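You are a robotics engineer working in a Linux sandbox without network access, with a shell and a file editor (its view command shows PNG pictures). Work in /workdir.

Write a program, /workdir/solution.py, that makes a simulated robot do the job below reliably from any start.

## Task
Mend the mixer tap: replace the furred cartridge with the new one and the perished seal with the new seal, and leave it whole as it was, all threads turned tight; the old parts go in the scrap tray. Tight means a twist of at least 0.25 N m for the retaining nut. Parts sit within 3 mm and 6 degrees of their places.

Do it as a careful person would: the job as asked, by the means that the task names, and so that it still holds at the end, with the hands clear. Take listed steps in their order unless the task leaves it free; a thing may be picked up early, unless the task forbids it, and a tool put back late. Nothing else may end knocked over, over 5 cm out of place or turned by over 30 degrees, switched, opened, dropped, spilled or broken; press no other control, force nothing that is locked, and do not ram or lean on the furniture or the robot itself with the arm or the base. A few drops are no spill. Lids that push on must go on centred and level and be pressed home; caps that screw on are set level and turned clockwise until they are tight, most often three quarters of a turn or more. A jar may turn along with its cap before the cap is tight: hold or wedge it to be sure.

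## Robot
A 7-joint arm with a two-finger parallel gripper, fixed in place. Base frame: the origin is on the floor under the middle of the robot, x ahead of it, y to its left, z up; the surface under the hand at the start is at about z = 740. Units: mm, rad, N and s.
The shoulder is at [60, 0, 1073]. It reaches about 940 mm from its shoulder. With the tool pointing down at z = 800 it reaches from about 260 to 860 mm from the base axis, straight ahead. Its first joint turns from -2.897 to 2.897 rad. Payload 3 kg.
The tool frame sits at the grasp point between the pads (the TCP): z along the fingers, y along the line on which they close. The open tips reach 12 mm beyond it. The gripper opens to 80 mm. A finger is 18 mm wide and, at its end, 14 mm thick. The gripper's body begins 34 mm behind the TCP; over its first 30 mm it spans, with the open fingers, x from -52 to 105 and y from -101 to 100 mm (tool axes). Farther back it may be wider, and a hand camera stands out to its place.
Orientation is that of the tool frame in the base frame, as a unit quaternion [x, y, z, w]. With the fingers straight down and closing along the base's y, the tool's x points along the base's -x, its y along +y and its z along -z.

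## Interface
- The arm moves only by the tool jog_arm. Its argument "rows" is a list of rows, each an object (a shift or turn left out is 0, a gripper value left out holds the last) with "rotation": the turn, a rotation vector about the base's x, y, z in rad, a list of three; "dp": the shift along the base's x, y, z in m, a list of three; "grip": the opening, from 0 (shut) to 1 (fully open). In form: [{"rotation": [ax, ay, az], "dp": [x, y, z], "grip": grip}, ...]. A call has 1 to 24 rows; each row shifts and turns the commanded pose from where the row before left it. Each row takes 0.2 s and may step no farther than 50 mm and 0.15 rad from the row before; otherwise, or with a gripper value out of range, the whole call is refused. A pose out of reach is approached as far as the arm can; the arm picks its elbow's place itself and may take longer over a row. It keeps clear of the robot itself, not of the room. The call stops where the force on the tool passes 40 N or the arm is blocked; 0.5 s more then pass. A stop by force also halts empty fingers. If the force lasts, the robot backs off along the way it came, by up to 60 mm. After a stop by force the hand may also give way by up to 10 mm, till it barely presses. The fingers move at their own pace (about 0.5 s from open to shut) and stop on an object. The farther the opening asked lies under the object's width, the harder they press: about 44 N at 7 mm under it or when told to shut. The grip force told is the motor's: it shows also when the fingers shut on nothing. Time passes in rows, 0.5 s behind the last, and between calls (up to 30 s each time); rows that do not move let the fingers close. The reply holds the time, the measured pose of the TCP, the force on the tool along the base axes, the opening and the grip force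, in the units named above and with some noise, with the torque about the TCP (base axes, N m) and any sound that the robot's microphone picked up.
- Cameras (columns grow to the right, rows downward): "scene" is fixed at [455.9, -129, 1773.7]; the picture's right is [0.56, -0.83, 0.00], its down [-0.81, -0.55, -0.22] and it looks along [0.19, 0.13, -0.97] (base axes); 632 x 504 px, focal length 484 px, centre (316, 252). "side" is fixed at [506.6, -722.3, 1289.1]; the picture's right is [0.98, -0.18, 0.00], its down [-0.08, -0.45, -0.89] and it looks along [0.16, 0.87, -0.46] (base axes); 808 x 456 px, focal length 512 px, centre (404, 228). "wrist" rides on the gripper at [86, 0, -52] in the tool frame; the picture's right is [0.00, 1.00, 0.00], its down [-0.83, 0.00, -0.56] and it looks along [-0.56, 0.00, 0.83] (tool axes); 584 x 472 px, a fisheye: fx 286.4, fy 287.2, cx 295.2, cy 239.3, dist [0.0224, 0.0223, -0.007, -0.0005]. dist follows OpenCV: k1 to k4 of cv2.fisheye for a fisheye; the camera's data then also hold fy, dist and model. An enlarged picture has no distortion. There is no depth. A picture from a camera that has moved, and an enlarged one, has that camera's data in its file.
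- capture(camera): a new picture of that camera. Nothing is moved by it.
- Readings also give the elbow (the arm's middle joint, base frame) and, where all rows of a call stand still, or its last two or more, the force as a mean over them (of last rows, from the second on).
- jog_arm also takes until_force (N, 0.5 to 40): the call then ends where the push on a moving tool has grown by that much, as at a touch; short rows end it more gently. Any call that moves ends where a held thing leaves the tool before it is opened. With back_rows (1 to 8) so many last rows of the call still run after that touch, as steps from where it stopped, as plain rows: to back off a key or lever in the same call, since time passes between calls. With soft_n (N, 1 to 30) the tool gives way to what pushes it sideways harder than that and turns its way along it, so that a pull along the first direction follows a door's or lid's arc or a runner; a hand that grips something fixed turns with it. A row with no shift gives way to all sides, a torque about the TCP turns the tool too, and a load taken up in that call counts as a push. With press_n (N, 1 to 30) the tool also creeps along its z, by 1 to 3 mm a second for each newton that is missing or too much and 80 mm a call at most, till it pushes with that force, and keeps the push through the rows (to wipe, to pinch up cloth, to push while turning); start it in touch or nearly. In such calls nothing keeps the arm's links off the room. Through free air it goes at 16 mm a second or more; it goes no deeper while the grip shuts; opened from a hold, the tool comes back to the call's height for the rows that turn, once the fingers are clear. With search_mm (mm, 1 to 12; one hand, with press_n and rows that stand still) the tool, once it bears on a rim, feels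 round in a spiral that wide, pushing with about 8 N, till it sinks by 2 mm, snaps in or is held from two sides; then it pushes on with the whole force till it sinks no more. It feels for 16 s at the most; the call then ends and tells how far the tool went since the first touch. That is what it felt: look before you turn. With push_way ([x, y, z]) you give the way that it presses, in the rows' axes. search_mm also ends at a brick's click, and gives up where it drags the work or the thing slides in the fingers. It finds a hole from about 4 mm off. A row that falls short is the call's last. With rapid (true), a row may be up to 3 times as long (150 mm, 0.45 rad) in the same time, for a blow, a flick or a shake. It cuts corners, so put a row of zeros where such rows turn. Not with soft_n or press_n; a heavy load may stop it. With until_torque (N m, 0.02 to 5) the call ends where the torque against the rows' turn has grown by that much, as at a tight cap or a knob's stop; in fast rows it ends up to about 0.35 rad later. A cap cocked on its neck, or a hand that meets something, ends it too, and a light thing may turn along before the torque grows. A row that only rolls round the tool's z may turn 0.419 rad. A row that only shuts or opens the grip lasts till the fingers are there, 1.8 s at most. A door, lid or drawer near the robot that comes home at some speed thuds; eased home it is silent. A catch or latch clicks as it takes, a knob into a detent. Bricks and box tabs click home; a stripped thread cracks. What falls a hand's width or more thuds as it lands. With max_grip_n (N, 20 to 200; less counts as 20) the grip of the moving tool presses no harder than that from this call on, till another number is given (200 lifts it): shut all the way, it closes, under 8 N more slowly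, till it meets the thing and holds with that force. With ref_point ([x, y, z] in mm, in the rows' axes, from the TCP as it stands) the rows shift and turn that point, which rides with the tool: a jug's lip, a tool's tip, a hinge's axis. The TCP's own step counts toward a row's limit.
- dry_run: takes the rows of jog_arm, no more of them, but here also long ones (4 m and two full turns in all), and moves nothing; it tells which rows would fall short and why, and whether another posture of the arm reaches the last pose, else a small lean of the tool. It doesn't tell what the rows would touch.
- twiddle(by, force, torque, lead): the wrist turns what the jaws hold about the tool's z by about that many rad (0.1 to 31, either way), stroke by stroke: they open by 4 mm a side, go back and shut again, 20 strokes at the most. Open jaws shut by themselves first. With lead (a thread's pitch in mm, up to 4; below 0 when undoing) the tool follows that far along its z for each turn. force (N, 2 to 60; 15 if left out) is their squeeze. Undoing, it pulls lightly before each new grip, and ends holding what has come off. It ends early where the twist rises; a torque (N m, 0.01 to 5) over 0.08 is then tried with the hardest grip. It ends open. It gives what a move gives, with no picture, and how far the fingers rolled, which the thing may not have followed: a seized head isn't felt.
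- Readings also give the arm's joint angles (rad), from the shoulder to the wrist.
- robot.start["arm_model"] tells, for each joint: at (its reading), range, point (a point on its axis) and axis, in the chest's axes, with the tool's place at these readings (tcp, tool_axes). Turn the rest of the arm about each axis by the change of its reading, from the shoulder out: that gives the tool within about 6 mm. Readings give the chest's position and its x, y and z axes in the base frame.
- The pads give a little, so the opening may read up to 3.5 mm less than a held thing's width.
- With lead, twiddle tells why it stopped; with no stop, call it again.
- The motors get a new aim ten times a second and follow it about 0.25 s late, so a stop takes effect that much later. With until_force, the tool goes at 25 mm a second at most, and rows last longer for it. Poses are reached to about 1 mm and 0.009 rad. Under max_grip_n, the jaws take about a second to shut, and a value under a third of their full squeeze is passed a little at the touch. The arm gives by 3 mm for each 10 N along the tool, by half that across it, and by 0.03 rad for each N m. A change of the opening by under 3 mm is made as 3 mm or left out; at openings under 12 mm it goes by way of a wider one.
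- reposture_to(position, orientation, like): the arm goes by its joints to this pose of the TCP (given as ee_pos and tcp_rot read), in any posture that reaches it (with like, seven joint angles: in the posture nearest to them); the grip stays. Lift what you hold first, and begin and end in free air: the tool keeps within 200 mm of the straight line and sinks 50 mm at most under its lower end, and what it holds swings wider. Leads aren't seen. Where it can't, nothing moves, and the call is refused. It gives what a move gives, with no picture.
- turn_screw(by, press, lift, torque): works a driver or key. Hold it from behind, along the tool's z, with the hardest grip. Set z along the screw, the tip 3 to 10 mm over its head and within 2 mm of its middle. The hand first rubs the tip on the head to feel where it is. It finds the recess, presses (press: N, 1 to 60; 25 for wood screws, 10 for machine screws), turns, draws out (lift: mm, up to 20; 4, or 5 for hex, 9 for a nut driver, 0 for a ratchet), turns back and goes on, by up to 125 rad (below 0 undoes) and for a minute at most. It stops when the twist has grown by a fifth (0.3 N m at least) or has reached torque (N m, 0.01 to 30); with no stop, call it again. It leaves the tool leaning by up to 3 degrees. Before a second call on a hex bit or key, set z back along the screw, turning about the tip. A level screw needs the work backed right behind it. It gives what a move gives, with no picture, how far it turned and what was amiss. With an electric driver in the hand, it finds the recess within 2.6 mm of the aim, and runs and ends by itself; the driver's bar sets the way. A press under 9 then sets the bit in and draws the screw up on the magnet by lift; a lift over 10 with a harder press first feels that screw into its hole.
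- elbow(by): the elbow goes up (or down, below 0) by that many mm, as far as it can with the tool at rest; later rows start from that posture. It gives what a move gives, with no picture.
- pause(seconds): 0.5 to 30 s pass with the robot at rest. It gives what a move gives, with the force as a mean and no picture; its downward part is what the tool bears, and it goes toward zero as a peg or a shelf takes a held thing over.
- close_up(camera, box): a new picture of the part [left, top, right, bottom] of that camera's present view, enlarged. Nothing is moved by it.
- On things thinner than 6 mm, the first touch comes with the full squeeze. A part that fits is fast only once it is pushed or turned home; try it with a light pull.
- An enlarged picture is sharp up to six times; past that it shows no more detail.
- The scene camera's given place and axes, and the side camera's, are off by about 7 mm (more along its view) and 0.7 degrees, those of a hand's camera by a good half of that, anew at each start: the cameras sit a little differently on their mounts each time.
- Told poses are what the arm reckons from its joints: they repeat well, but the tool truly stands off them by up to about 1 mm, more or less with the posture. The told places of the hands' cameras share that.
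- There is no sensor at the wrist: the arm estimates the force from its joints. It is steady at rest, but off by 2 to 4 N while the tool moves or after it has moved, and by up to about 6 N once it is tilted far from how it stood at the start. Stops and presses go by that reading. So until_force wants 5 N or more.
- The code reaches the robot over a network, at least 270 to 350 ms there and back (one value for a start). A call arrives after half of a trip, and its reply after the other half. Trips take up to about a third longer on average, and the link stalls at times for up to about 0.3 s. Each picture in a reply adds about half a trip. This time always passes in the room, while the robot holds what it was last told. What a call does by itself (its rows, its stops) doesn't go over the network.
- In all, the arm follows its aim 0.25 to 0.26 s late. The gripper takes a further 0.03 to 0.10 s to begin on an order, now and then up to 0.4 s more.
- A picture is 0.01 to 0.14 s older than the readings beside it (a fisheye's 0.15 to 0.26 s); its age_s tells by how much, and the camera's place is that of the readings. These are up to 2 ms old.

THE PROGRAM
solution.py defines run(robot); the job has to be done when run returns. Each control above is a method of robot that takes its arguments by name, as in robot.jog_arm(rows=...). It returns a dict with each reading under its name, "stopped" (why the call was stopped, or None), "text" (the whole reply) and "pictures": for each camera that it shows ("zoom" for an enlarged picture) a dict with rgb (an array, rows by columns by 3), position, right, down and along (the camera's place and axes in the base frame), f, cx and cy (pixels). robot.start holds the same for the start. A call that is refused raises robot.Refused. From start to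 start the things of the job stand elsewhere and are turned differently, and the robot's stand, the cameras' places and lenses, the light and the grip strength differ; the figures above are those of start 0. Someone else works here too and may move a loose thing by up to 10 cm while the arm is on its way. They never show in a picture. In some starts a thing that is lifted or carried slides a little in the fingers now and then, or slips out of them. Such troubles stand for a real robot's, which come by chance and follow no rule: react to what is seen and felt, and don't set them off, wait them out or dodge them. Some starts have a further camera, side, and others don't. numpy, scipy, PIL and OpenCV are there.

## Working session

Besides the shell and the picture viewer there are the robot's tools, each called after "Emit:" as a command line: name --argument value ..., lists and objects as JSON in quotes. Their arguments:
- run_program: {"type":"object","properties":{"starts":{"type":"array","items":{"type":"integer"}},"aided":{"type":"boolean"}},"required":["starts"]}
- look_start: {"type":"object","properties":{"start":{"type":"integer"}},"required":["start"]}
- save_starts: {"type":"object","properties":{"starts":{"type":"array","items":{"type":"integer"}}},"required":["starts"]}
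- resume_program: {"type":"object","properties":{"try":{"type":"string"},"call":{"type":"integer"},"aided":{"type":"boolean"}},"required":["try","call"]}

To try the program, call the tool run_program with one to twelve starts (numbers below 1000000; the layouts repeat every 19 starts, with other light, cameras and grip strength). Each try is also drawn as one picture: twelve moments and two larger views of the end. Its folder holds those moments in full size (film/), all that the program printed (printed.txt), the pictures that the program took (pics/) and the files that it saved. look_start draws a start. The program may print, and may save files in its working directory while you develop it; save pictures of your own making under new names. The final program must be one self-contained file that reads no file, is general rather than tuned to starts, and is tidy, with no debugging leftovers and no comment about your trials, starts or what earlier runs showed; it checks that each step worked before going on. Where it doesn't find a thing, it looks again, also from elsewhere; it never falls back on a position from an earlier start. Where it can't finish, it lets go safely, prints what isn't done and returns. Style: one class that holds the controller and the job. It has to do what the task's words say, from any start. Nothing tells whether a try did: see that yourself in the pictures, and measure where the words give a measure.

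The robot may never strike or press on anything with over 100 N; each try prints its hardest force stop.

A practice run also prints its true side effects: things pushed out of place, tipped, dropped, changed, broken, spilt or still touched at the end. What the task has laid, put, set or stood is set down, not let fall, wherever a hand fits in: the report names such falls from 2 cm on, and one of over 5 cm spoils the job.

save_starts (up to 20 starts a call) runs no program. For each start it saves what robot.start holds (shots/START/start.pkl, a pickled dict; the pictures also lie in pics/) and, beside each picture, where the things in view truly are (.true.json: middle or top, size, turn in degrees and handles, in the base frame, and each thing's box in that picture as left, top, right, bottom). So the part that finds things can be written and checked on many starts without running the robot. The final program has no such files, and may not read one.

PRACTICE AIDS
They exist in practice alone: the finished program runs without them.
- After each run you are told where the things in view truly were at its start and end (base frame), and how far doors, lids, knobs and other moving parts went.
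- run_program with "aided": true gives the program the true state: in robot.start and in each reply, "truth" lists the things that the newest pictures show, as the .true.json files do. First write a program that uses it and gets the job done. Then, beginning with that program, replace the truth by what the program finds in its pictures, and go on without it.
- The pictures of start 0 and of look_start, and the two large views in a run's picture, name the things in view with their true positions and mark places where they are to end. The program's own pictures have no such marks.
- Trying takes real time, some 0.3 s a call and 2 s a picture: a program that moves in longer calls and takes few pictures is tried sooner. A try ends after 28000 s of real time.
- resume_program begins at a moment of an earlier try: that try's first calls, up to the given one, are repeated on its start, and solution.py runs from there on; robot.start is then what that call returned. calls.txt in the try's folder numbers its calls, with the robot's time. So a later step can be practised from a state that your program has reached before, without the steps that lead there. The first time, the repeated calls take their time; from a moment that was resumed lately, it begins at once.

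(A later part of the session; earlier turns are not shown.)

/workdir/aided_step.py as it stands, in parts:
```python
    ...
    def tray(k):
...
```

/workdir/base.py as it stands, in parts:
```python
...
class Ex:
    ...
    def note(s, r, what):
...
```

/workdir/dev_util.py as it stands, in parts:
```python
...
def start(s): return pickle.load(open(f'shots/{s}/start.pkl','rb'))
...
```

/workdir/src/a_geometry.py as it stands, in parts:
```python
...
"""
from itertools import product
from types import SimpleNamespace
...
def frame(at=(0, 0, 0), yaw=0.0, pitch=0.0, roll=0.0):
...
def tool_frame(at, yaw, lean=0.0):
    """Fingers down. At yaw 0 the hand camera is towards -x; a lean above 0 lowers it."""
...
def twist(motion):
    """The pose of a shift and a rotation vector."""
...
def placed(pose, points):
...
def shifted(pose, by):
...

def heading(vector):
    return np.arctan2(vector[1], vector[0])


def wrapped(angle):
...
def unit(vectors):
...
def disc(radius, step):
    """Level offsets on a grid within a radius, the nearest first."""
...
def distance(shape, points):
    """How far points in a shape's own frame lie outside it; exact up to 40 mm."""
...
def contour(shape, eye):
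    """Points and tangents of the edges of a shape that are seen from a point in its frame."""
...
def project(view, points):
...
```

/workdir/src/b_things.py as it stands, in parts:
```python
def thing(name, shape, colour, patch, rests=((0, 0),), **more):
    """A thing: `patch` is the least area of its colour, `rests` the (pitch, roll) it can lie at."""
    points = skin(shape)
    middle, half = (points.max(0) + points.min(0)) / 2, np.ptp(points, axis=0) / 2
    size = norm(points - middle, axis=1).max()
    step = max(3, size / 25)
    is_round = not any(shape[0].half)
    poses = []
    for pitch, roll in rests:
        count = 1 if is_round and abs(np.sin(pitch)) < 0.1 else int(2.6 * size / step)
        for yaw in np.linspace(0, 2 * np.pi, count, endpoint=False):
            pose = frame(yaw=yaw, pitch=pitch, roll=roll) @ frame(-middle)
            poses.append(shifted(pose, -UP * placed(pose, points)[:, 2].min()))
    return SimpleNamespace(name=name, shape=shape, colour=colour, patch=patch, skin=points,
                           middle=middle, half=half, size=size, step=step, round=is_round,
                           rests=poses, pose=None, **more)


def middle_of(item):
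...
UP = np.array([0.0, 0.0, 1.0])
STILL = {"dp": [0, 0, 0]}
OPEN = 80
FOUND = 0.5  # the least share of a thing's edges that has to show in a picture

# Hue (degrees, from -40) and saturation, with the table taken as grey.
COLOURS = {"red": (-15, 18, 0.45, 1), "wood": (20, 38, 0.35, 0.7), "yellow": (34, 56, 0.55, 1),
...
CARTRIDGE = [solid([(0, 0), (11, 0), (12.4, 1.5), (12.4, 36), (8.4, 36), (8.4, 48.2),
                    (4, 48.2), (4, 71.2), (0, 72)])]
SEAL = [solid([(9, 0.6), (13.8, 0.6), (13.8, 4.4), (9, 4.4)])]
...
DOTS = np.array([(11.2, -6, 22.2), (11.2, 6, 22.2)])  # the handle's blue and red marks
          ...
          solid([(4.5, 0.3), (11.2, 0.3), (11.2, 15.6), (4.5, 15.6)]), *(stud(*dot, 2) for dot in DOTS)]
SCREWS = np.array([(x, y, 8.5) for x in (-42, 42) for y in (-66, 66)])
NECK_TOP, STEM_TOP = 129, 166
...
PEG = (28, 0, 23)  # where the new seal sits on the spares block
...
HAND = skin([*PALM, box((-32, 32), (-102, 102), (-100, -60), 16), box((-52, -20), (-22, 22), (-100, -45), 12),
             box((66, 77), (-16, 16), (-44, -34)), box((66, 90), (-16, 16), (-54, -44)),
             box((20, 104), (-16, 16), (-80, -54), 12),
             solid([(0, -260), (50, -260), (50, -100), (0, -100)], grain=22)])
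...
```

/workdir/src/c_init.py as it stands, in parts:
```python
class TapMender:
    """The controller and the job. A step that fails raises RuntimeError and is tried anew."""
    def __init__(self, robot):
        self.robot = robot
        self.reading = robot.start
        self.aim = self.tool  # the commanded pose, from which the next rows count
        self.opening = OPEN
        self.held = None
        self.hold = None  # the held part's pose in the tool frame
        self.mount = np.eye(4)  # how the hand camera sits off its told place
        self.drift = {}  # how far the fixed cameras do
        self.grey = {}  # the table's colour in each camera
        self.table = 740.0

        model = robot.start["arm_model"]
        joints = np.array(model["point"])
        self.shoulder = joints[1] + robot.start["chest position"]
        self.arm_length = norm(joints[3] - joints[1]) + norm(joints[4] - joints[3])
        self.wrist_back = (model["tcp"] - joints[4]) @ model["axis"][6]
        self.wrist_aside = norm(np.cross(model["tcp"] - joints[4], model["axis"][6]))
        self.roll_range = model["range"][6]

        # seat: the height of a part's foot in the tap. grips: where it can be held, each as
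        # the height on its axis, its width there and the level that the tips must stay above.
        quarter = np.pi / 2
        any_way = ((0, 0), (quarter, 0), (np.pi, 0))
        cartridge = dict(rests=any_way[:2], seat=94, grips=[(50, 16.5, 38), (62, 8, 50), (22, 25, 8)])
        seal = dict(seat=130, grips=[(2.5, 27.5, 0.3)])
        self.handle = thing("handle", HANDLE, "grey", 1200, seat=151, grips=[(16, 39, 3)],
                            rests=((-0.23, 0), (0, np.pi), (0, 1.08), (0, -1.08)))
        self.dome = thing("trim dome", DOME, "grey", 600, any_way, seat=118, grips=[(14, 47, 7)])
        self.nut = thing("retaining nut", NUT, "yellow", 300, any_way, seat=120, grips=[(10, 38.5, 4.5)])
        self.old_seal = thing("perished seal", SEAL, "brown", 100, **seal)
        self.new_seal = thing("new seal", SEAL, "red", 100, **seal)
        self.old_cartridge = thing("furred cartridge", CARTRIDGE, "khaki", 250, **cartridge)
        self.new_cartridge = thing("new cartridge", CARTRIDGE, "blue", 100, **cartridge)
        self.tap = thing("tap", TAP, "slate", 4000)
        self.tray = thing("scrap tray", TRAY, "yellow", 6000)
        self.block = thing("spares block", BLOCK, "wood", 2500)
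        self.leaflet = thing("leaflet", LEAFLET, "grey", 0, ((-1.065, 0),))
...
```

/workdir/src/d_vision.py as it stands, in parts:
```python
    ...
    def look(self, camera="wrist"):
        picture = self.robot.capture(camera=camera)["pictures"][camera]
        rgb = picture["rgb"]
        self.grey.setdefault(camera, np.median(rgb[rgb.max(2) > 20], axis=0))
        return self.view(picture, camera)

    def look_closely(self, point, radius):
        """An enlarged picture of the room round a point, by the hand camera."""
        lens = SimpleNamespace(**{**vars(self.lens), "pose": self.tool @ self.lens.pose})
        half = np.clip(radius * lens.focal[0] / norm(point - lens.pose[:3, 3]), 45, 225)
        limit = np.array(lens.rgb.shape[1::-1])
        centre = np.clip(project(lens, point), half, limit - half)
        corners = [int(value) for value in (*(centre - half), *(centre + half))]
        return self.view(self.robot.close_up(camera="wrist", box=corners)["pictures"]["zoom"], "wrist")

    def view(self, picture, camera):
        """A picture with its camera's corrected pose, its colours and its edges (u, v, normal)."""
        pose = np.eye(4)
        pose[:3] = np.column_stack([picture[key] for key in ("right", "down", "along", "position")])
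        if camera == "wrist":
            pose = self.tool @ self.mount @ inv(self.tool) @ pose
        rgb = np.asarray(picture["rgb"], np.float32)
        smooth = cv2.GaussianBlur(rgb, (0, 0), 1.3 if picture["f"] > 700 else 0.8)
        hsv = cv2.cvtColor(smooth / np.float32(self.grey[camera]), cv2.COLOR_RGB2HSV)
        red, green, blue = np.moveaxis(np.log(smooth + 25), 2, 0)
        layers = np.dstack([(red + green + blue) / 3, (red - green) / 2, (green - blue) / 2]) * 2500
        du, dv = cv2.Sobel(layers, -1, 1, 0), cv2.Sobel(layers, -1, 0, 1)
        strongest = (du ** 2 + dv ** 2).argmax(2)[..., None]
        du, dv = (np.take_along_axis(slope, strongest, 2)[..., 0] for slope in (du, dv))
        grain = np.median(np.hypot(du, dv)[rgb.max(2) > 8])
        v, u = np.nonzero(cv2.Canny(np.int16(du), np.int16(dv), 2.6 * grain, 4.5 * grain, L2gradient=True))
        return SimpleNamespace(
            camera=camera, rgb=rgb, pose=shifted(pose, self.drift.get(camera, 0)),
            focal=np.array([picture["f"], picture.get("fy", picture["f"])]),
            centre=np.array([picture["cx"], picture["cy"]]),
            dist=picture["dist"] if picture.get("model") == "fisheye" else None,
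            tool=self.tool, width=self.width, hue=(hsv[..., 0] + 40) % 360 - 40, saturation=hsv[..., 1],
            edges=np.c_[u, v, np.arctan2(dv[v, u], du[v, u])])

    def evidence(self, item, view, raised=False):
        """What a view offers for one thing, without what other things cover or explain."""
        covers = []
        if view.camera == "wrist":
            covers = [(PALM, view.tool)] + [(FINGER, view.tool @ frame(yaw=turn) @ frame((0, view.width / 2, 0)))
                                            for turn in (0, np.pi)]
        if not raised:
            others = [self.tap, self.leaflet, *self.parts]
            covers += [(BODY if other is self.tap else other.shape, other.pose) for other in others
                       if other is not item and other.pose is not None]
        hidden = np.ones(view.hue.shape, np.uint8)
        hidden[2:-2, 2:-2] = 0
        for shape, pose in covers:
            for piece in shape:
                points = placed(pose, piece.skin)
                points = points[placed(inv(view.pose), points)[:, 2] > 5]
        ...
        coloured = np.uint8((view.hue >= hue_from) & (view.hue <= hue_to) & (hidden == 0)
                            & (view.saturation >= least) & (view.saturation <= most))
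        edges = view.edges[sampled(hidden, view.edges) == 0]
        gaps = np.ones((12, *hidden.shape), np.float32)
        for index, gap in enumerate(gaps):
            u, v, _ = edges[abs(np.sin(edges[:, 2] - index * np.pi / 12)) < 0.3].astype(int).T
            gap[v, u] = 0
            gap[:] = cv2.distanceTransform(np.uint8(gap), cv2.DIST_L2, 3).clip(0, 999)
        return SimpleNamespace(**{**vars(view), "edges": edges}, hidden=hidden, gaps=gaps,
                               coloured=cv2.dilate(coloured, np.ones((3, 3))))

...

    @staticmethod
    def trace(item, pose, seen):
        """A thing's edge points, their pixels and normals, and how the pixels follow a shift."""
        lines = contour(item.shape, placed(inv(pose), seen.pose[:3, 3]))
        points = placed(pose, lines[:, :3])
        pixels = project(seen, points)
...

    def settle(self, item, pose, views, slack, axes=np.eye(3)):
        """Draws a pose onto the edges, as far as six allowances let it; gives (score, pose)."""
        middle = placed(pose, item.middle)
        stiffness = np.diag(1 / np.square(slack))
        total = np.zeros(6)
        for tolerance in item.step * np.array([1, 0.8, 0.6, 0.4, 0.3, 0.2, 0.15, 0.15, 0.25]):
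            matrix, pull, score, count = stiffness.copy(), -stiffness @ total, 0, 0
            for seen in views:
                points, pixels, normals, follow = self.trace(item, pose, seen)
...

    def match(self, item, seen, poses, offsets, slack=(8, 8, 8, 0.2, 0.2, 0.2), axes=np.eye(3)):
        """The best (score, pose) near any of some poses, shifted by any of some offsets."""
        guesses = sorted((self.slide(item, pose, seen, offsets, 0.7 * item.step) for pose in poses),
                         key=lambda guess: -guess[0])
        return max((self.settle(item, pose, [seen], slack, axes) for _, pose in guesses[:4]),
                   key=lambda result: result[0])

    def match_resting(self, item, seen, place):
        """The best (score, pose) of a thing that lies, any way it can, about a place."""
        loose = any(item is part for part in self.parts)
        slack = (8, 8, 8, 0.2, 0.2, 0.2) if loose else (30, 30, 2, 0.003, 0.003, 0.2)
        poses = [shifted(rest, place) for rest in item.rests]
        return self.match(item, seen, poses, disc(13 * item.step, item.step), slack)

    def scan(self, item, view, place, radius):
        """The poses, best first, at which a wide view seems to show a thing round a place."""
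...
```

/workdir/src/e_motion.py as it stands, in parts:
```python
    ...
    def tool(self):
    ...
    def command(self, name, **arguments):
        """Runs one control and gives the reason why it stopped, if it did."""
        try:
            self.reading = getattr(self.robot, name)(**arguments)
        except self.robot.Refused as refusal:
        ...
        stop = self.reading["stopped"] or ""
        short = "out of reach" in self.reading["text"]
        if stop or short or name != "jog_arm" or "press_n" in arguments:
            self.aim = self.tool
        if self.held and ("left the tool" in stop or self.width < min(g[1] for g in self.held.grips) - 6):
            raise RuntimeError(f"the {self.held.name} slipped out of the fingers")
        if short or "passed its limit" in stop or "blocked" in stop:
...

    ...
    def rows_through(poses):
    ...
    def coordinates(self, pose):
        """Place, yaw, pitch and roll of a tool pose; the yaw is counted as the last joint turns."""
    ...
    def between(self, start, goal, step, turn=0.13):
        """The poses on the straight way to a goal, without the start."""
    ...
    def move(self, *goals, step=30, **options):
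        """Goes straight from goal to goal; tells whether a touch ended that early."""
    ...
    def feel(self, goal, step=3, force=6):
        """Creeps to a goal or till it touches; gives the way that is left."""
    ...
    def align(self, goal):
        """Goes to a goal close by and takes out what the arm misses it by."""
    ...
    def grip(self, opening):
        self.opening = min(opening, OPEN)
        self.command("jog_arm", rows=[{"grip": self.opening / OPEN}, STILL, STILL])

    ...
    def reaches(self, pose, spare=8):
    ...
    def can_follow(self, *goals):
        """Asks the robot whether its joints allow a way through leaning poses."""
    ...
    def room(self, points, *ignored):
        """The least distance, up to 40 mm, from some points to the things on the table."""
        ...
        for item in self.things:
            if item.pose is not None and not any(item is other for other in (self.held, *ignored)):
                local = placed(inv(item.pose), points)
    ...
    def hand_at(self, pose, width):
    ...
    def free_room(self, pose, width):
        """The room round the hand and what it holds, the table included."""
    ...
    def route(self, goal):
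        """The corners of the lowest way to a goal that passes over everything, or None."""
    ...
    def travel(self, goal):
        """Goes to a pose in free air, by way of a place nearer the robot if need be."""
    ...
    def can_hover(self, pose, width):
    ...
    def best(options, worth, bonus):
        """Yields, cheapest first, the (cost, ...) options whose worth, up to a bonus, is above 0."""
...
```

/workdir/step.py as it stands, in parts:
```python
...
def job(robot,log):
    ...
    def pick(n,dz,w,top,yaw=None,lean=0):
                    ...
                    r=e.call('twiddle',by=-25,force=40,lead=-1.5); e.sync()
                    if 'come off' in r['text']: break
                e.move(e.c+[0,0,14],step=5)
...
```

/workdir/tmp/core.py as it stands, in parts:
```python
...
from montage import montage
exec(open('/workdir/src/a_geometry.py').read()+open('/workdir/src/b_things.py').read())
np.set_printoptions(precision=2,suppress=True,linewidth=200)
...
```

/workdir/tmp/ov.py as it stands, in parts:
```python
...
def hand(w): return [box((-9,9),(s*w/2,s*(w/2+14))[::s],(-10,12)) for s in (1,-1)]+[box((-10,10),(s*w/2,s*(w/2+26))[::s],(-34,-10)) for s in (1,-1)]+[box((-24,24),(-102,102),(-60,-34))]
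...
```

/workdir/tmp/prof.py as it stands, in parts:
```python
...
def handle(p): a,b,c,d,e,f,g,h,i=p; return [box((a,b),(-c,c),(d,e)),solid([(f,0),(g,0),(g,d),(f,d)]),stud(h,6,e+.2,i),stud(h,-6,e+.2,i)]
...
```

```bash
cd /workdir && python3 - <<'E'
import re
def sub(f,a,b,n=1):
    s=open(f).read(); assert a in s,(f,a); open(f,'w').write(s.replace(a,b))
sub('src/c_init.py',"        self.drift = {}  # how far the fixed cameras do\n","        self.wide = None  # the hand camera's last wide view\n")
sub('src/c_init.py',"        self.table = 740.0\n","        self.table = 740.0\n        self.axis_seen = []  # where the tap's axis showed as each part was gripped on it\n")
sub('src/c_init.py',"grips=[(16, 39, 3)]","grips=[(18, 39, 3)]")
sub('src/d_vision.py','''        picture = self.robot.capture(camera=camera)["pictures"][camera]
        rgb = picture["rgb"]
        self.grey.setdefault(camera, np.median(rgb[rgb.max(2) > 20], axis=0))
        return self.view(picture, camera)
''','''        self.command("jog_arm", rows=[STILL])
        picture = self.robot.capture(camera=camera)["pictures"][camera]
        rgb = picture["rgb"]
        self.grey.setdefault(camera, np.median(rgb[rgb.max(2) > 20], axis=0))
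        view = self.view(picture, camera)
        if camera == "wrist":
            self.wide = view
        return view
''')
sub('src/d_vision.py','''        lens = SimpleNamespace(**{**vars(self.lens), "pose": self.tool @ self.lens.pose})
''','''        self.command("jog_arm", rows=[STILL])
        lens = changed(self.wide, pose=self.tool @ inv(self.wide.tool) @ self.wide.pose)
''')
sub('src/d_vision.py',"pose=shifted(pose, self.drift.get(camera, 0)),","pose=pose,")
sub('src/d_vision.py','''        return SimpleNamespace(**{**vars(view), "edges": edges}, hidden=hidden, gaps=gaps,
                               coloured=cv2.dilate(coloured, np.ones((3, 3))))''','''        return changed(view, edges=edges, hidden=hidden, gaps=gaps, coloured=cv2.dilate(coloured, np.ones((3, 3))))''')
sub('src/d_vision.py','''    @staticmethod
    def trace(item, pose, seen):
        """A thing's edge points, their pixels and normals, and how the pixels follow a shift."""
        lines = contour(item.shape, placed(inv(pose), seen.pose[:3, 3]))
''','''    def trace(self, item, pose, seen):
        """A thing's edge points, their pixels and normals, and how the pixels follow a shift."""
        lines = contour(item.shape, placed(inv(pose), seen.pose[:3, 3]))
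        if item.shape is CARTRIDGE and self.on_tap(pose):
            lines = lines[placed(pose, lines[:, :3])[:, 2] > self.table + NECK_TOP - 1]
''')
sub('src/a_geometry.py','''def heading(vector):''','''def changed(record, **fields):
    return SimpleNamespace(**{**vars(record), **fields})


def heading(vector):''')
s=open('src/a_geometry.py').read().rstrip('\n')+'''


def spots(image, size):
    """Stands out where an image has a round, bright spot of a size."""
    smooth = cv2.GaussianBlur(image, (0, 0), size)
    uu, vv, uv = (cv2.Sobel(smooth, -1, *order) for order in ((2, 0), (0, 2), (1, 1)))
    return (-(uu + vv) / 2 - np.hypot((uu - vv) / 2, uv)) * size ** 2


def relief(image):
    return cv2.GaussianBlur(image, (0, 0), 2.3) - cv2.GaussianBlur(image, (0, 0), 3.7)


def peak(image, pixel, reach, least):
    """Where an image has its peak near a pixel, or None."""
    if pixel is None or (pixel < reach + 2).any() or (pixel > np.array(image.shape[::-1]) - reach - 3).any():
        return None
    left, top = np.round(pixel).astype(int) - reach
    window = image[top:top + 2 * reach + 1, left:left + 2 * reach + 1]
    v, u = np.unravel_index(window.argmax(), window.shape)
    if window[v, u] < least or {u, v} & {0, 2 * reach}:
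        return None
    before, at, after = np.c_[window[v, u - 1:u + 2], window[v - 1:v + 2, u]]
    return (left + u, top + v) + (before - after) / (2 * (before + after) - 4 * at)


'''
open('src/a_geometry.py','w').write(s)
E
cat > src/f_finding.py <<'E'

    # ---- Finding things

    def on_tap(self, pose):
        x, y, z = placed(inv(self.tap.pose), pose[:3, 3])
        return np.hypot(x, y) < 12 and 85 < z < STEM_TOP + 5 and pose[2, 2] > 0.8

    def in_tray(self, part):
        return (abs(placed(inv(self.tray.pose), middle_of(part))) < (58, 48, 48)).all()

    def seat_of(self, part):
        return shifted(self.tap.pose, UP * part.seat)

    def wide_views(self, place):
        """Views of the table from over a place, then from other sides and by the fixed cameras."""
        over = np.clip(norm(place[:2]) - 130, 330, 640)
        for turn, out, yaw in ((0, over, 0), (0.4, 620, -1.4), (-0.4, 620, 1.4), (0, 330, 0),
                               (0.9, 380, 0), (-0.9, 380, 0)):
            bearing = np.clip(heading(place) + turn, -1.3, 1.3)
            self.travel(tool_frame(placed(frame(yaw=bearing), (out, 0, self.table + 345)), bearing + yaw))
            for camera in sorted(self.robot.start["pictures"], reverse=True):
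                if camera == "wrist" or out != over and yaw == 0:
                    yield self.look(camera)

    def sight(self, item, place, radius, views=99):
        """Sets the pose of a large thing from wide views; tells whether it was seen."""
        item.pose = None
        for _, view in zip(range(views), self.wide_views(place)):
            item.pose = next(iter(self.scan(item, view, place, radius)), None)
            if item.pose is not None:
                return True
        return False

    def calibrate(self):
        """Measures the tap's pose and the hand camera's mount by the marks on the tap."""
        self.mount = np.eye(4)
        tap, marks = self.tap.pose, np.vstack([DOTS + UP * self.handle.seat, SCREWS])
        views, sightings = [], []
        for back, height, yaw, lean in ((30, 270, 0, 0), (10, 225, 0, -0.3), (10, 225, 0, 0.4),
                                        (0, 225, -1.5, 0), (0, 225, 1.5, 0), (0, 210, 0, 0)):
            self.travel(tap @ tool_frame((-back, 0, height), yaw, lean))
            views.append(self.look())
        for view in views:
            red, green, blue = np.moveaxis(np.log(view.rgb + 25), 2, 0)
            first, second = project(view, placed(tap, marks[:2]))
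            reds = cv2.dilate(spots(red - (green + blue) / 2, 2.2), np.ones((5, 5)))
            pairs = np.minimum(spots(blue - (red + green) / 2, 2.2),
                               np.roll(reds, np.round(first - second).astype(int), (1, 0)))
            pair = peak(pairs, first, 45, 0.1)
            if pair is not None:
                warmth = relief(view.rgb[..., 0] - view.rgb[..., 2])
                sightings += [(view, 0, peak(-warmth, pair, 4, 0)),
                              (view, 1, peak(warmth, pair + second - first, 5, 0))]

        def expected(guess, view, mark):
            lens = changed(view, pose=view.tool @ twist(guess[:6]) @ inv(view.tool) @ view.pose)
            return project(lens, placed(tap @ frame(guess[6:9], guess[9]), marks[mark]))

        def misses(guess):
            seen = [2 * (expected(guess, view, mark) - pixel) for view, mark, pixel in sightings if pixel is not None]
            return np.concatenate([guess[:3] / 4, guess[3:6] / 0.006, *seen])

        guess = least_squares(misses, np.zeros(10), loss="soft_l1", x_scale="jac").x
        for view in views:
            warmth = relief(np.log((view.rgb[..., 0] + 25) / (view.rgb[..., 2] + 25)))
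            sightings += [(view, mark, peak(warmth, expected(guess, view, mark), 8, 0.04)) for mark in range(2, 6)]
        guess = least_squares(misses, guess, loss="soft_l1", x_scale="jac").x
        guess = least_squares(misses, guess, loss="cauchy", f_scale=2, x_scale="jac").x
        self.note("cal", guess, (norm(misses(guess)[6:].reshape(-1, 2), axis=1) < 3).sum(), np.median(norm(misses(guess)[6:].reshape(-1, 2), axis=1)) / 2)  # DEV
        if (norm(misses(guess)[6:].reshape(-1, 2), axis=1) < 3).sum() < 16:
            raise RuntimeError("the marks on the tap did not show clearly")
        self.mount, self.tap.pose = twist(guess[:6]), tap @ frame(guess[6:9], guess[9])
        self.table = self.tap.pose[2, 3]

    def find_tap(self):
        place = placed(frame(yaw=heading(self.tool[:3, 3]) / 2), (700, 0, 0))
        for radius in (750, 90):
            if not self.sight(self.tap, place, radius):
                raise RuntimeError("the tap is nowhere to be seen")
            place = self.tap.pose[:3, 3]
        self.calibrate()
        for part in self.parts[:5]:
            part.pose = self.seat_of(part)

    def survey(self):
        """Finds what stands round the tap."""
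        axis = self.tap.pose[:3, 3]
        view = next(self.wide_views(axis))
        for item, offset in ((self.leaflet, 220), (self.tray, 0), (self.block, 0), (self.new_cartridge, 0)):
            place = placed(self.tap.pose, (offset, 0, 0))
            item.pose = next(iter(self.scan(item, view, place, 480)), None)
            if item.pose is None and not self.sight(item, place, 600) and item is not self.leaflet:
                raise RuntimeError(f"the {item.name} is nowhere to be seen")
            self.note("survey", item, self.scores)  # DEV
        self.new_seal.pose = self.block.pose @ frame(PEG)

    def close_views(self, part, point, radius):
        """What the hand camera shows of a part near a point, from one side after another."""
        def sight_line(pose):
            eye = (pose @ inv(self.wide.tool) @ self.wide.pose)[:3, 3]
            ray = point + unit(eye - point) * np.arange(30, norm(eye - point), 8)[:, None]
            return self.can_hover(pose, self.width) and 2 * min(self.room(ray, part), 15)

        raised = point[2] > self.table + 90
        usual = heading((self.tap.pose if part.round or part.pose is None else part.pose)[:, 0])
        options = [(4 * abs(turn) + 40 * lean + away / 5, tool_frame(point, usual + turn, lean) @ frame(-away * UP))
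                   for turn, lean, away in product(np.arange(-6, 6) * np.pi / 6, (0, 0.3, 0.6), (65, 100, 160, 230))]
        sides = []
        for pose, in self.best(options, sight_line, 30):
            if all(side @ pose[:3, 1] < 0.6 for side in sides) and self.can_follow(pose):
                sides.append(pose[:3, 1])
                self.travel(pose)
                yield self.evidence(part, self.look_closely(point, radius), raised)

    def confirm(self, part):
        """Tells whether a part is where it should be, and corrects its pose a little if so."""
        slack = (1, 1, 4, 0.03, 0.03, 0.05) if self.on_tap(part.pose) else (6, 6, 1, 0.05, 0.05, 0.15)
        for _, seen in zip(range(2), self.close_views(part, middle_of(part), part.size + 20)):
            score, pose = self.match(part, seen, [part.pose], disc(2 * slack[0], 1.5), slack)
            self.note("confirm", part, score, pose=pose, seen=seen)  # DEV
            if score > FOUND:
                part.pose = pose
                return True
        return False

    def examine(self, part, place):
        """Tells whether a part lies on or a little over a place, and sets its pose if so."""
        views, guesses = [], []
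        for _, seen in zip(range(2), self.close_views(part, place + 15 * UP, part.size + 35)):
            views.append(seen)
            score, pose = self.match_resting(part, seen, place, heights=(0, 8, 16, 24, 32))
            self.note("examine", part, score, pose=pose, seen=seen)  # DEV
            guesses += [pose, pose @ frame(part.middle, roll=np.pi) @ frame(-part.middle)]
            if score < 0.6 * FOUND and len(views) == 1:
                return False
        score, pose = max((self.settle(part, guess, views, LOOSE) for guess in guesses),
                          key=lambda result: result[0], default=(0, None))
        self.note("examined", part, score, pose=pose)  # DEV
        if score > 0.9 * FOUND:
            is_flipped_ring = part.shape is SEAL and pose[2, 2] < 0
            part.pose = pose @ frame(2 * part.middle, roll=np.pi) if is_flipped_ring else pose
        return part.pose is not None

    def likely_places(self, part, last):
        """The places to examine for a part that was last known to be at a point."""
        on_top = [placed(self.tap.pose, (x, 0, z)) for x, z in ((0, part.seat), (0, 140), (-70, 114))]
        if norm((last - on_top[0])[:2]) < 15:
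            yield on_top.pop(0)
        for count, view in enumerate(self.wide_views(last)):
            for pose in self.scan(part, view, last, 350 if count == 0 else 600):
                yield np.array([*placed(pose, part.middle)[:2], self.table])
            if count == 1:
                yield from on_top

    def locate(self, part):
        """Makes sure of a part's pose, and searches for the part if it is not where it was."""
        if part.pose is not None:
            if self.confirm(part):
                return
            part.last, part.pose = middle_of(part), None
        print(f"Looking for the {part.name}.")
        if not any(self.examine(part, place) for place in self.likely_places(part, part.last)):
            raise RuntimeError(f"the {part.name} is nowhere to be seen")

    def look_at_hold(self):
        """Measures how the held part sits in the fingers, where it may have slid."""
        part = self.held
        view = self.look_closely(placed(self.tool @ self.hold, part.middle), part.size + 16)
        seen = self.evidence(part, view, raised=True)
        poses = [view.tool @ frame(pitch=pitch) @ self.hold for pitch in np.arange(-5, 6) * 0.07]
        axes = view.tool[:3, :3]
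        score, pose = self.match(part, seen, poses, disc(9, 1)[:, [0, 2, 1]] @ axes.T * (1, 1, 0.4),
                                 (5, 1, 3, 0.02, 0.2, 0.02), axes)
        self.note("hold", part, score, (inv(view.tool) @ pose - self.hold)[:3, 3], pose=pose, seen=seen)  # DEV
        if score > 0.8 * FOUND:
            self.hold = inv(view.tool) @ pose
        return score > 0.8 * FOUND
E
python3 - <<'E'
def sub(f,a,b,n=1):
    s=open(f).read(); assert a in s,(f,a); open(f,'w').write(s.replace(a,b))
f='/workdir/src/d_vision.py'
sub(f,"slack=(8, 8, 8, 0.2, 0.2, 0.2), axes=np.eye(3)):","slack, axes=np.eye(3)):")
sub(f,'''    def match_resting(self, item, seen, place):''','''    def match_resting(self, item, seen, place, heights=(0,)):''')
sub(f,'''        loose = any(item is part for part in self.parts)
        slack = (8, 8, 8, 0.2, 0.2, 0.2) if loose else (30, 30, 2, 0.003, 0.003, 0.2)
        poses = [shifted(rest, place) for rest in item.rests]
        return self.match(item, seen, poses, disc(13 * item.step, item.step), slack)
''','''        slack = LOOSE if any(item is part for part in self.parts) else LEVEL
        offsets = np.vstack([disc(13 * item.step, item.step) + height * UP for height in heights])
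        return self.match(item, seen, [shifted(rest, place) for rest in item.rests], offsets, slack)
''')
sub(f,'''        if not raised:
''','''        if self.held and self.held is not item:
            covers.append((self.held.shape, view.tool @ self.hold))
        if not raised:
''')
sub('/workdir/src/b_things.py','''# Hue (degrees''','''# How far a match may shift and turn a guess: of a part, and of a thing that stands level.
LOOSE = (8, 8, 8, 0.2, 0.2, 0.2)
LEVEL = (30, 30, 2, 0.003, 0.003, 0.2)

# Hue (degrees''')
E
```

```text
(no output)
```

```bash
cd /workdir && cat > src/g_handling.py <<'E'

    # ---- Choosing where to grip a part and where to leave it

    def seat_targets(self, part):
        """Like the other lists of targets: (cost, pose of the part, most lean of the tool)."""
        return [(5 * abs(yaw), self.seat_of(part) @ frame(yaw=yaw), 0.36) for yaw in (YAWS if part.round else [0])]

    def tray_targets(self, part):
        targets = []
        pitches = (0, 0.25, -0.25) + (np.pi / 2, -np.pi / 2) * (part.shape is CARTRIDGE)
        for x, y, yaw, pitch in product((-25, 0, 25), (-18, 0, 18), YAWS, pitches):
            pose = self.tray.pose @ frame((x, y, 4)) @ resting(part.skin, part.middle, yaw, pitch)
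            room = self.room(placed(pose, part.skin) + 9 * UP, part)
            if room > 7:
                targets.append((abs(y) / 6 + abs(x - 25 * (part.shape is SEAL)) / 5 + 8 * (0 < abs(pitch) < 1), pose, 0.8))
        return sorted(targets, key=lambda target: target[0])

    def table_targets(self, part, pitches=None):
        """Free spots near the tap or, to turn a part to one of some pitches, nearer the robot."""
        others = cKDTree(np.vstack([placed(item.pose, item.skin)[:, :2] for item in self.things
                                    if item is not part and item.pose is not None]))
        places = placed(self.tap.pose, list(product(range(-300, -30, 20), range(-260, 261, 20), [0])))
        gaps = others.query(places[:, :2])[0] - part.size
        if pitches is None:
            costs = norm(places - self.tap.pose[:3, 3], axis=1) / 10 + np.maximum(60 - gaps, 0) / 2
        else:
            costs = abs(norm(places[:, :2], axis=1) - 470) / 10 + np.maximum(130 - gaps, 0) / 4
        targets, chosen = [], []
        for index in np.argsort(costs):
            if len(chosen) < 4 and gaps[index] > 20 and all(norm(places[index] - other) > 70 for other in chosen):
                chosen.append(places[index])
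                targets += [(costs[index], shifted(resting(part.skin, part.middle, yaw, pitch), places[index]), 1.4)
                            for yaw, pitch in product(YAWS, pitches or part.turns[0])]
        return targets

    def strain(self, pose):
        """How awkward a tool pose is for the arm."""
        lean = np.arccos(min(-pose[2, 2], 1))
        along_arm = pose[:2, 2] @ unit(pose[:2, 3])
        return (22 * lean + 10 * lean ** 2 + 12 * along_arm ** 2
                + 2 * abs(wrapped(heading(pose[:, 1]) - np.pi / 2 - heading(self.tap.pose[:, 0]))))

    def access(self, pose, opening, part):
        """How well the open hand gets to a pose and away from it: above 0 if it does at all."""
        ease = self.ease(pose, opening, part) if self.reaches(pose) else 0
        free = ease > 0 and self.ease(pose @ frame(-20 * UP), opening, part) > 0
        return ease if free and self.can_hover(pose @ BACK, opening) else 0

    def goals(self, part, hold, width, targets):
        """The tool poses, best first, that leave a part at one of its targets."""
        back = inv(hold)
        poses = [(cost, pose @ back) for cost, pose, lean in targets if -pose[2] @ back[:, 2] > np.cos(lean)]
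        options = [(cost + self.strain(pose), pose) for cost, pose in poses]
        return (pose for pose, in self.best(options, lambda pose: self.access(pose, width + 10, part), 18))

    def grasps(self, part):
        """The ways to grip a part across its axis: (cost, tool pose, opening, width, hold)."""
        axis = part.pose[:3, 2]
        lowest = placed(part.pose, part.skin)[:, 2].min()
        if not part.round:
            yaws = heading(part.pose[:, 1]) + np.array([-np.pi, np.pi]) / 2
        elif norm(axis[:2]) > 0.17:
            yaws = heading(axis) + np.array([0, np.pi])
        else:
            yaws = heading(self.tap.pose[:, 0]) + np.arange(24) * np.pi / 12
        for yaw, (rank, (height, width, floor)), slant in product(yaws, enumerate(part.grips), np.arange(-39, 40) * 0.08):
            lean = wrapped(slant - np.arctan2(axis @ frame(yaw=yaw)[:3, 0], axis[2]))
            if abs(lean) > 1.12:
                continue
            pose = tool_frame(placed(part.pose, UP * max(height, floor + tip_reach(slant))), yaw, lean)
            rise = max(0, lowest + tip_reach(lean) - pose[2, 3], self.table + 2 - placed(pose, HAND)[:, 2].min())
            pose = shifted(pose, UP * rise)
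            hold = inv(pose) @ part.pose
            if part.round:
                hold = hold @ frame(yaw=heading(hold[1]) - np.pi / 2)
            x, _, z = placed(hold, UP * height)
            if abs(x) < 8 and z < 11.6:
                cost = self.strain(pose) + 8 * rank + rise + self.unrest * self.dice.random()
                yield cost, pose, width + 20, width, hold
                yield cost + 4, pose, width + 10, width, hold

    def plan(self, part, targets):
        """A grasp and the goal to which it can bring a part, or None."""
        known = {}

        def worth(pose, opening, width, hold):
            key = (width, *np.round(hold[:3] / (0.1, 2, 0.1, 3)).flat)
            if known.get(key, 0) is None or distance(
                    part.shape, placed(inv(part.pose), self.hand_at(pose, width + 3))).min() < 0.3:
                return 0
            ease = self.access(pose, opening, part)
            if ease > 0 and key not in known:
                known[key] = next(self.goals(part, hold, width, targets), None)
            return ease + 70 - self.strain(known[key]) if ease > 0 and known[key] is not None else 0

        for grasp in islice(self.best(self.grasps(part), worth, 88), 30):
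            pose, _, width, hold = grasp
            if self.can_follow(pose @ BACK, pose):
                for goal in islice(self.goals(part, hold, width, targets), 8):
                    if self.can_follow(pose, shifted(pose, 40 * UP), shifted(goal, 40 * UP), goal, goal @ BACK):
                        return grasp, goal
        return None

    # ---- Handling parts

    def take(self, part, pose, opening, width, hold):
        self.note("take", part, self.coordinates(pose), opening)  # DEV
        self.grip(opening)
        self.travel(pose @ BACK)
        lowest = placed(part.pose, part.skin)[:, 2].min()
        is_flat = placed(part.pose, UP * part.grips[0][0])[2] < lowest + 5 < self.table + 22
        beyond = 3 * is_flat  # the tips feel for what a thin part lies on
        if self.feel(shifted(pose, -beyond * UP), step=5, force=7) > 3.5 + beyond:
            raise RuntimeError(f"the fingers met something on the way to the {part.name}")
        self.grip(0)
        if not -4 < self.width - width < 2.5:
            self.grip(opening)
            raise RuntimeError(f"the fingers missed the {part.name}")
        hold = shifted(hold, placed(inv(self.tool), pose[:3, 3]) * (1, 0, 1))
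        was_at, part.pose, self.held, self.hold = part.pose, None, part, hold
        if self.on_tap(was_at):
            if len(self.axis_seen) == self.parts.index(part) < 5:
                self.axis_seen.append((self.tool @ self.hold if self.look_at_hold() else was_at)[:2, 3])
                self.note("axis", self.axis_seen[-1] - self.tap.pose[:2, 3])  # DEV
            if part is self.nut and was_at[2, 3] < self.seat_of(part)[2, 3] + 8:
                self.unscrew()
        self.lift()

    def unscrew(self):
        self.held = None
        for _ in range(4):
            if "come off" in self.command("twiddle", by=-25, force=40, lead=-1.5):
                self.held = self.nut
                self.grip(0)
                return
        raise RuntimeError("the retaining nut did not come off")

    def over(self, pose, height):
        """The lowest pose with free room that lies at least a height above another."""
        level = self.floor(pose, self.width, pose[2, 3] + height)
        if level is None:
            raise RuntimeError("there is no room for the hand")
        return shifted(pose, UP * (level - pose[2, 3]))

    def lift(self):
        """Draws the held part straight up, or back along the fingers if something hangs over it."""
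        points = placed(self.aim @ self.hold, self.held.skin)
        self.move(shifted(self.aim, 12 * UP), step=3)
        self.move(self.over(self.aim, 20), step=12)

    def release(self):
        part, self.held = self.held, None
        part.pose = self.tool @ self.hold
        self.grip(self.width + 12)
        self.aim = self.tool
        self.move(self.aim @ BACK, step=15)

    def set_down(self, goal):
        part = self.held
        self.note("set down", part, self.coordinates(goal))  # DEV
        self.travel(self.over(goal, 14))
        left = self.feel(shifted(goal, -9 * UP))
        if not 0 < left < 20:
            raise RuntimeError(f"the {part.name} found no footing")
        if part is self.handle and (goal @ self.hold)[2, 0] > 0.9:
            self.swing_down()
        self.release()

    def swing_down(self):
        """Lowers the handle, which stands on its lever's tip, while it pivots between the pads."""
        start, hinge, grip = self.tool @ self.hold, np.array(LEVER_TIP), UP * self.handle.grips[0][0]
        yaw, pitch = self.coordinates(self.aim)[3:5]
        arc = []
        for share in np.linspace(0, 1, 9)[1:]:
            pose = start @ frame(hinge, pitch=share * (HANDLE_REST - HANDLE_ON_TIP)) @ frame(-hinge)
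            arc.append(tool_frame(placed(pose, grip), yaw, -pitch * (1 - share)) @ frame(-placed(self.hold, grip)))
        self.move(*arc, step=5, until_force=18)
        self.hold = inv(self.tool) @ pose

    def tip_over(self, part):
        """Nudges the upper edge of the handle, which lies on its side, so that it rights itself."""
        edge = placed(part.pose, (-10, 19 * np.sign(part.pose[2, 1]), 19)) + 7 * UP
        way = unit(-part.pose[:3, 2] * (1, 1, 0))
        options = [(self.strain(pose), pose) for pose in (tool_frame(edge - 30 * way, heading(way) + yaw) for yaw in YAWS)]
        start, = next(self.best(options, lambda pose: self.access(pose, 0, part), 18), (None,))
        if start is None:
            raise RuntimeError(f"the hand can't get at the {part.name}")
        self.grip(0)
        self.travel(start @ BACK)
        self.move(start, shifted(start, 42 * way), step=4, until_force=8)
        self.move(self.aim @ BACK)
        part.last, part.pose = middle_of(part), None

    def let_go(self):
        """After a setback: sets down what is still held, and frees the hand."""
        if self.held:
            with suppress(RuntimeError):
                part = self.held
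                self.lift()
                stages = (self.goals(part, self.hold, self.width, self.table_targets(part, turn)) for turn in part.turns)
                for goal in islice(chain.from_iterable(stages), 1):
                    self.set_down(goal)
        with suppress(RuntimeError):
            if self.held:
                self.feel(shifted(self.aim, UP * (self.table - self.aim[2, 3])))
                self.release()
        with suppress(RuntimeError):
            self.grip(max(self.width, 12))
            if self.free_room(self.tool, self.width) < 9:
                self.move(self.aim @ BACK, step=10)

    # ---- The job

    def park(self, part, goal):
        self.set_down(goal)
        self.locate(part)

    def discard(self, part, goal):
        self.travel(self.over(goal, 70))
        score, pose = self.match(self.tray, self.evidence(self.tray, self.look()), [self.tray.pose], disc(15, 3), LEVEL)
        self.note("tray", self.tray, score, pose=pose)  # DEV
        if score > 0.8 * FOUND:
            self.tray.pose = pose
        elif not self.sight(self.tray, pose[:3, 3], 300):
            self.tray.pose = pose
            raise RuntimeError("the scrap tray is nowhere to be seen")
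        goal = next(self.goals(part, self.hold, self.width, self.tray_targets(part)), None)
        if goal is None:
            raise RuntimeError("the hand can't get into the scrap tray")
        self.park(part, goal)
        if not self.in_tray(part):
            raise RuntimeError(f"the {part.name} is not in the scrap tray")

    def fit(self, part, goal):
        seat = goal @ self.hold
        clear = (NECK_TOP if part.shape is CARTRIDGE else STEM_TOP) + 6 - part.seat

        def proud():
            return (self.tool @ self.hold - seat)[2, 3]

        self.travel(self.over(goal, clear))
        for _ in range(3):
            self.look_at_hold()
            goal = seat @ inv(self.hold)
            if self.ease(goal, self.width + 10, part) <= 0:
                raise RuntimeError(f"the {part.name} has slid too far in the fingers")
            self.align(shifted(goal, clear * UP))
            self.heard = ""
            self.feel(shifted(self.aim, -(clear + 7) * UP))
            self.note("fit", part, proud(), self.heard)  # DEV
            if proud() > 6.5:
                self.command("jog_arm", rows=[STILL] * 4, press_n=10, search_mm=4, push_way=[0, 0, -1])
                self.note("search", part, proud(), self.reading["text"][-200:])  # DEV
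                self.feel(shifted(self.aim, -(proud() + 7) * UP))
            if proud() < 6.5 and part is not self.nut:
                self.command("jog_arm", rows=[STILL] * 10, press_n=27, push_way=[0, 0, -1])
                self.note("press", part, proud(), self.heard)  # DEV
            if proud() < 6.5 and ("snap" in self.heard or part not in (self.dome, self.handle)):
                break
            self.move(shifted(self.aim, (clear + 3 - proud()) * UP), step=6)
        else:
            raise RuntimeError(f"the {part.name} did not go home")
        self.release()
        if part is self.nut:
            self.tighten()
        part.pose = seat
        if not self.confirm(part) or norm((part.pose - seat)[:3, 3]) > 2.8 or part.pose[2, 2] < 0.996:
            raise RuntimeError(f"the {part.name} does not sit right")
        part.pose = seat

    def tighten(self):
        pose = self.tap.pose @ tool_frame(UP * (self.nut.seat + 21), 0)
        self.travel(pose @ BACK)
        self.feel(pose, step=5)
        self.align(pose)
        for _ in range(4):
            stop = self.command("twiddle", by=25, force=30, lead=1.5, torque=0.5)
            self.note("twiddle", stop, (self.tool - pose)[:3, 3], self.reading.get("fingers rolled"))  # DEV
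            if stop:
                break
        self.move(self.aim @ BACK, step=15)
        if "torque asked for" not in stop:
            raise RuntimeError("the retaining nut did not get tight")

    def transfer(self, part, targets, leave):
        """Brings a part to one of its targets, after righting it on the table if need be."""
        for _ in range(6):
            self.locate(part)
            if part is self.handle and abs(part.pose[2, 1]) > 0.6:
                self.tip_over(part)
                continue
            plan = self.plan(part, targets(part))
            if plan:
                self.take(part, *plan[0])
                return leave(part, plan[1])
            plan = next(filter(None, (self.plan(part, self.table_targets(part, turn)) for turn in part.turns)), None)
            if plan is None:
                raise RuntimeError(f"the hand can't get at the {part.name}")
            self.take(part, *plan[0])
            self.set_down(plan[1])
        raise RuntimeError(f"the {part.name} could not be stood upright")

    def persist(self, step, *arguments):
        """Tries a step, a little differently each time, till it works; tells whether it did."""
        for attempt in range(8):
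            self.unrest = 5 * max(attempt - 1, 0)
            try:
                step(*arguments)
                return True
            except RuntimeError as trouble:
                print(f"Setback: {trouble}.")
                self.let_go()
        return False

    def mend(self):
        steps = [("find the tap", self.find_tap), ("find the spares and the scrap tray", self.survey)]
        for part in (self.handle, self.dome, self.nut):
            steps.append((f"take off the {part.name}", self.transfer, part, self.table_targets, self.park))
        for part in (self.old_seal, self.old_cartridge):
            steps.append((f"scrap the {part.name}", self.transfer, part, self.tray_targets, self.discard))
        for part in (self.new_cartridge, self.new_seal, self.nut, self.dome, self.handle):
            steps.append((f"fit the {part.name}", self.transfer, part, self.seat_targets, self.fit))
        while steps and self.persist(*steps[0][1:]):
            del steps[0]
        with suppress(RuntimeError):
            self.travel(tool_frame([*unit(self.aim[:2, 3]) * 500, self.table + 345], heading(self.aim[:, 3])))
        print(f"Not done: {', '.join(step[0] for step in steps)}." if steps else "The tap is mended.")


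def run(robot):
    TapMender(robot).mend()
E
python3 - <<'E'
def sub(f,a,b,n=1):
    f='/workdir/src/'+f; s=open(f).read(); assert a in s,(f,a); open(f,'w').write(s.replace(a,b))
sub('a_geometry.py','from itertools import product','from contextlib import suppress\nfrom itertools import chain, islice, product')
sub('b_things.py','''        for yaw in np.linspace(0, 2 * np.pi, count, endpoint=False):
            pose = frame(yaw=yaw, pitch=pitch, roll=roll) @ frame(-middle)
            poses.append(shifted(pose, -UP * placed(pose, points)[:, 2].min()))
''','''        poses += [resting(points, middle, 2 * np.pi * k / count, pitch, roll) for k in range(count)]
''')
sub('b_things.py','''def thing(''','''def resting(points, middle, yaw, pitch, roll=0.0):
    """The pose at which a turned shape touches the ground, with its middle over the origin."""
    pose = frame(yaw=yaw, pitch=pitch, roll=roll) @ frame(-middle)
    return shifted(pose, -UP * placed(pose, points)[:, 2].min())


def tip_reach(lean):
    """How far the finger tips stand below the grasp point."""
    return 12 * np.cos(lean) + 9 * abs(np.sin(lean))


def thing(''')
sub('b_things.py','rests=poses, pose=None, **more','rests=poses, pose=None, last=None, **more')
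sub('b_things.py','''STILL = {''','''YAWS = np.arange(-6, 6) * np.pi / 6
BACK = frame(-50 * UP)  # from a grasp to where its approach begins
STILL = {''')
sub('b_things.py','''SCREWS = ''','''LEVER_TIP = (-77.5, 0, 15.6)
HANDLE_REST, HANDLE_ON_TIP = -0.23, -1.32  # its pitch as it lies on the table, and as it is stood up
SCREWS = ''')
sub('c_init.py','''        any_way = ((0, 0), (quarter, 0), (np.pi, 0))
        cartridge = dict(rests=any_way[:2], seat=94, grips=[(50, 16.5, 38), (62, 8, 50), (22, 25, 8)])
        seal = dict(seat=130, grips=[(2.5, 27.5, 0.3)])
''','''        any_way = dict(rests=((0, 0), (quarter, 0), (np.pi, 0)), turns=((0,), (quarter, -quarter), (np.pi,)))
        cartridge = dict(rests=((0, 0), (quarter, 0)), turns=((0,), (quarter, -quarter)), seat=94,
                         grips=[(50, 16.5, 38), (62, 8, 50), (22, 25, 8)])
        seal = dict(turns=((0,),), seat=130, grips=[(2.5, 27.5, 0.3)])
''')
sub('c_init.py','''rests=((-0.23, 0), (0, np.pi), (0, 1.08), (0, -1.08)))''','''rests=((HANDLE_REST, 0), (0, np.pi), (0, 1.08), (0, -1.08)),
                            turns=((HANDLE_REST,), (HANDLE_ON_TIP,), (np.pi,)))''')
sub('c_init.py','600, any_way, seat=118, grips=[(14, 47, 7)])','600, seat=118, grips=[(14, 47, 7)], **any_way)')
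sub('c_init.py','300, any_way, seat=120, grips=[(10, 38.5, 4.5)])','300, seat=120, grips=[(10, 38.5, 4.5)], **any_way)')
sub('c_init.py','''        self.opening = OPEN
''','''        self.heard = ""
        self.dice, self.unrest = np.random.default_rng(0), 0  # to vary a grasp that failed
''')
sub('e_motion.py','''        self.opening = min(opening, OPEN)
        self.command("jog_arm", rows=[{"grip": self.opening / OPEN}, STILL, STILL])''','''        self.command("jog_arm", rows=[{"grip": float(min(opening / OPEN, 1))}, STILL, STILL])''')
sub('e_motion.py','''            raise RuntimeError(f"the {self.held.name} slipped out of the fingers")''','''            part, self.held = self.held, None
            part.last = self.tool[:3, 3]
            raise RuntimeError(f"the {part.name} slipped out of the fingers")''')
sub('e_motion.py','''        short = "out''','''        self.heard += str(self.reading.get("heard") or "")
        short = "out''')
sub('e_motion.py','not any(item is other for other in (self.held, *ignored))','item not in (self.held, *ignored)')
sub('d_vision.py','any(item is part for part in self.parts)','item in self.parts')
sub('f_finding.py','np.arange(-6, 6) * np.pi / 6','YAWS')
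sub('g_handling.py','''        """Draws the held part straight up, or back along the fingers if something hangs over it."""
        points = placed(self.aim @ self.hold, self.held.skin)
''','')
E
cat > src/z_dev.py <<'E'


import pickle as _pickle, time as _time, traceback as _tb
from PIL import Image as _Image
np.set_printoptions(precision=1, suppress=True, linewidth=200)
_NAMES = {'handle': 'mixer handle', 'leaflet': 'tap leaflet'}


class Spy:
    def __init__(s, robot):
        s.r = robot; s.start = robot.start; s.Refused = robot.Refused; s.truth = {}; s.n = 0; s.f = open('trace.txt', 'w'); s.take(robot.start)
    def take(s, r):
        for t in r.get('truth') or []: s.truth[t['name']] = t
    def __getattr__(s, name):
        def call(**k):
            s.n += 1
            r = getattr(s.r, name)(**k); s.take(r)
            a = {x: (len(y) if x == 'rows' else y) for x, y in k.items()}
            print(s.n, name, a, *[r.get(x) for x in ('clock', 'ee_pos', 'contact_force', 'gripper_width', 'joint angles', 'heard', 'stopped', 'would fall short') if r.get(x) is not None], file=s.f, flush=True)
            return r
        return call


class Dev(TapMender):
    shots = 0
    def note(s, *a, pose=None, seen=None):
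        out = []
        for x in a:
            if isinstance(x, SimpleNamespace):
                p = pose if pose is not None else (s.tool @ s.hold if x is s.held else x.pose)
                out.append(x.name)
                if p is None: continue
                c = placed(p, x.middle); t = s.robot.truth.get(_NAMES.get(x.name, x.name))
                out += [c, 'tilt', round(np.degrees(np.arccos(np.clip(p[2, 2], -1, 1))))]
                if t and 'centre' in t and a[0] in ('survey', 'confirm', 'examine', 'examined', 'hold', 'tray'): out += ['ERR', c - t['centre'], t['tilt']]
                if seen is not None:
                    o = seen.rgb.astype(np.uint8)
                    for u, v in s.trace(x, p, seen)[1]: cv2.circle(o, (int(u * 16), int(v * 16)), 20, (0, 255, 0), -1, cv2.LINE_AA, 4)
                    _Image.fromarray(o).save(f'o{s.robot.n:04d}_{a[0]}.jpg', quality=80)
            elif isinstance(x, np.ndarray) and x.shape == (6,): out += [x[:3], np.degrees(x[3:5]).round()]
            else: out.append(round(float(x), 2) if isinstance(x, (float, np.floating)) else x)
        print('##', s.robot.n, round(_time.process_time()), *out, file=s.robot.f, flush=True)
    def view(s, picture, camera):
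        s.log.append(dict(n=s.robot.n, camera=camera, pic=picture, p=s.reading['ee_pos'], q=s.reading['tcp_rot'], w=s.width, mount=s.mount, table=s.table, grey=dict(s.grey),
                          poses={t.name: t.pose for t in s.things}, held=s.held and s.held.name, hold=s.hold, truth=dict(s.robot.truth)))
        return super().view(picture, camera)
    def let_go(s):
        s.note('SETBACK', _tb.format_exc().strip().split('\n')[-1]); super().let_go()
    def lift(s):
        super().lift()
        s.lifts += 1
        s.armed = s.lifts in s.drops
    def travel(s, goal):
        if s.armed and s.held:
            s.armed = False
            c = s.route(goal); poses = [s.aim]
            for g in c: poses += s.between(poses[-1], g, 30)
            rows = s.rows_through(poses)[:24]; k = int(s.rng.uniform(0.1, 0.9) * len(rows)); rows = rows[:k + 2]
            rows[k]['grip'] = (s.width + 10) / 80; s.aim = poses[len(rows)]
            s.note('INJECT', s.held, poses[k][:3, 3])
            s.command('jog_arm', rows=rows); s.grip(0)
        super().travel(goal)


def run(robot):
    m = Dev(Spy(robot)); m.log = []; m.lifts = 0; m.armed = False
    m.rng = np.random.default_rng(int(robot.start['pictures']['wrist']['rgb'].sum()))
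    m.drops = DROPS(m.rng)
    try: m.mend()
    finally:
        m.note('END', m.reading['clock']); _pickle.dump(m.log, open('log.pkl', 'wb'))
E
cat > build.py <<'E'
import sys,glob
text=''.join(open(f).read() for f in sorted(glob.glob('/workdir/src/[a-y]_*.py')))
if sys.argv[1]=='final': text=''.join(l for l in text.splitlines(True) if '# DEV' not in l)
else: text+=open('/workdir/src/z_dev.py').read()+f"\nDROPS=lambda rng: {sys.argv[2] if len(sys.argv)>2 else '()'}\n"
open('/workdir/solution.py','w').write(text); compile(text,'s','exec'); print(len(text.splitlines()),'lines')
E
python3 build.py dev && python3 -m pyflakes solution.py 2>&1 | head
```

```text
1279 lines
python3.13: No module named pyflakes
```

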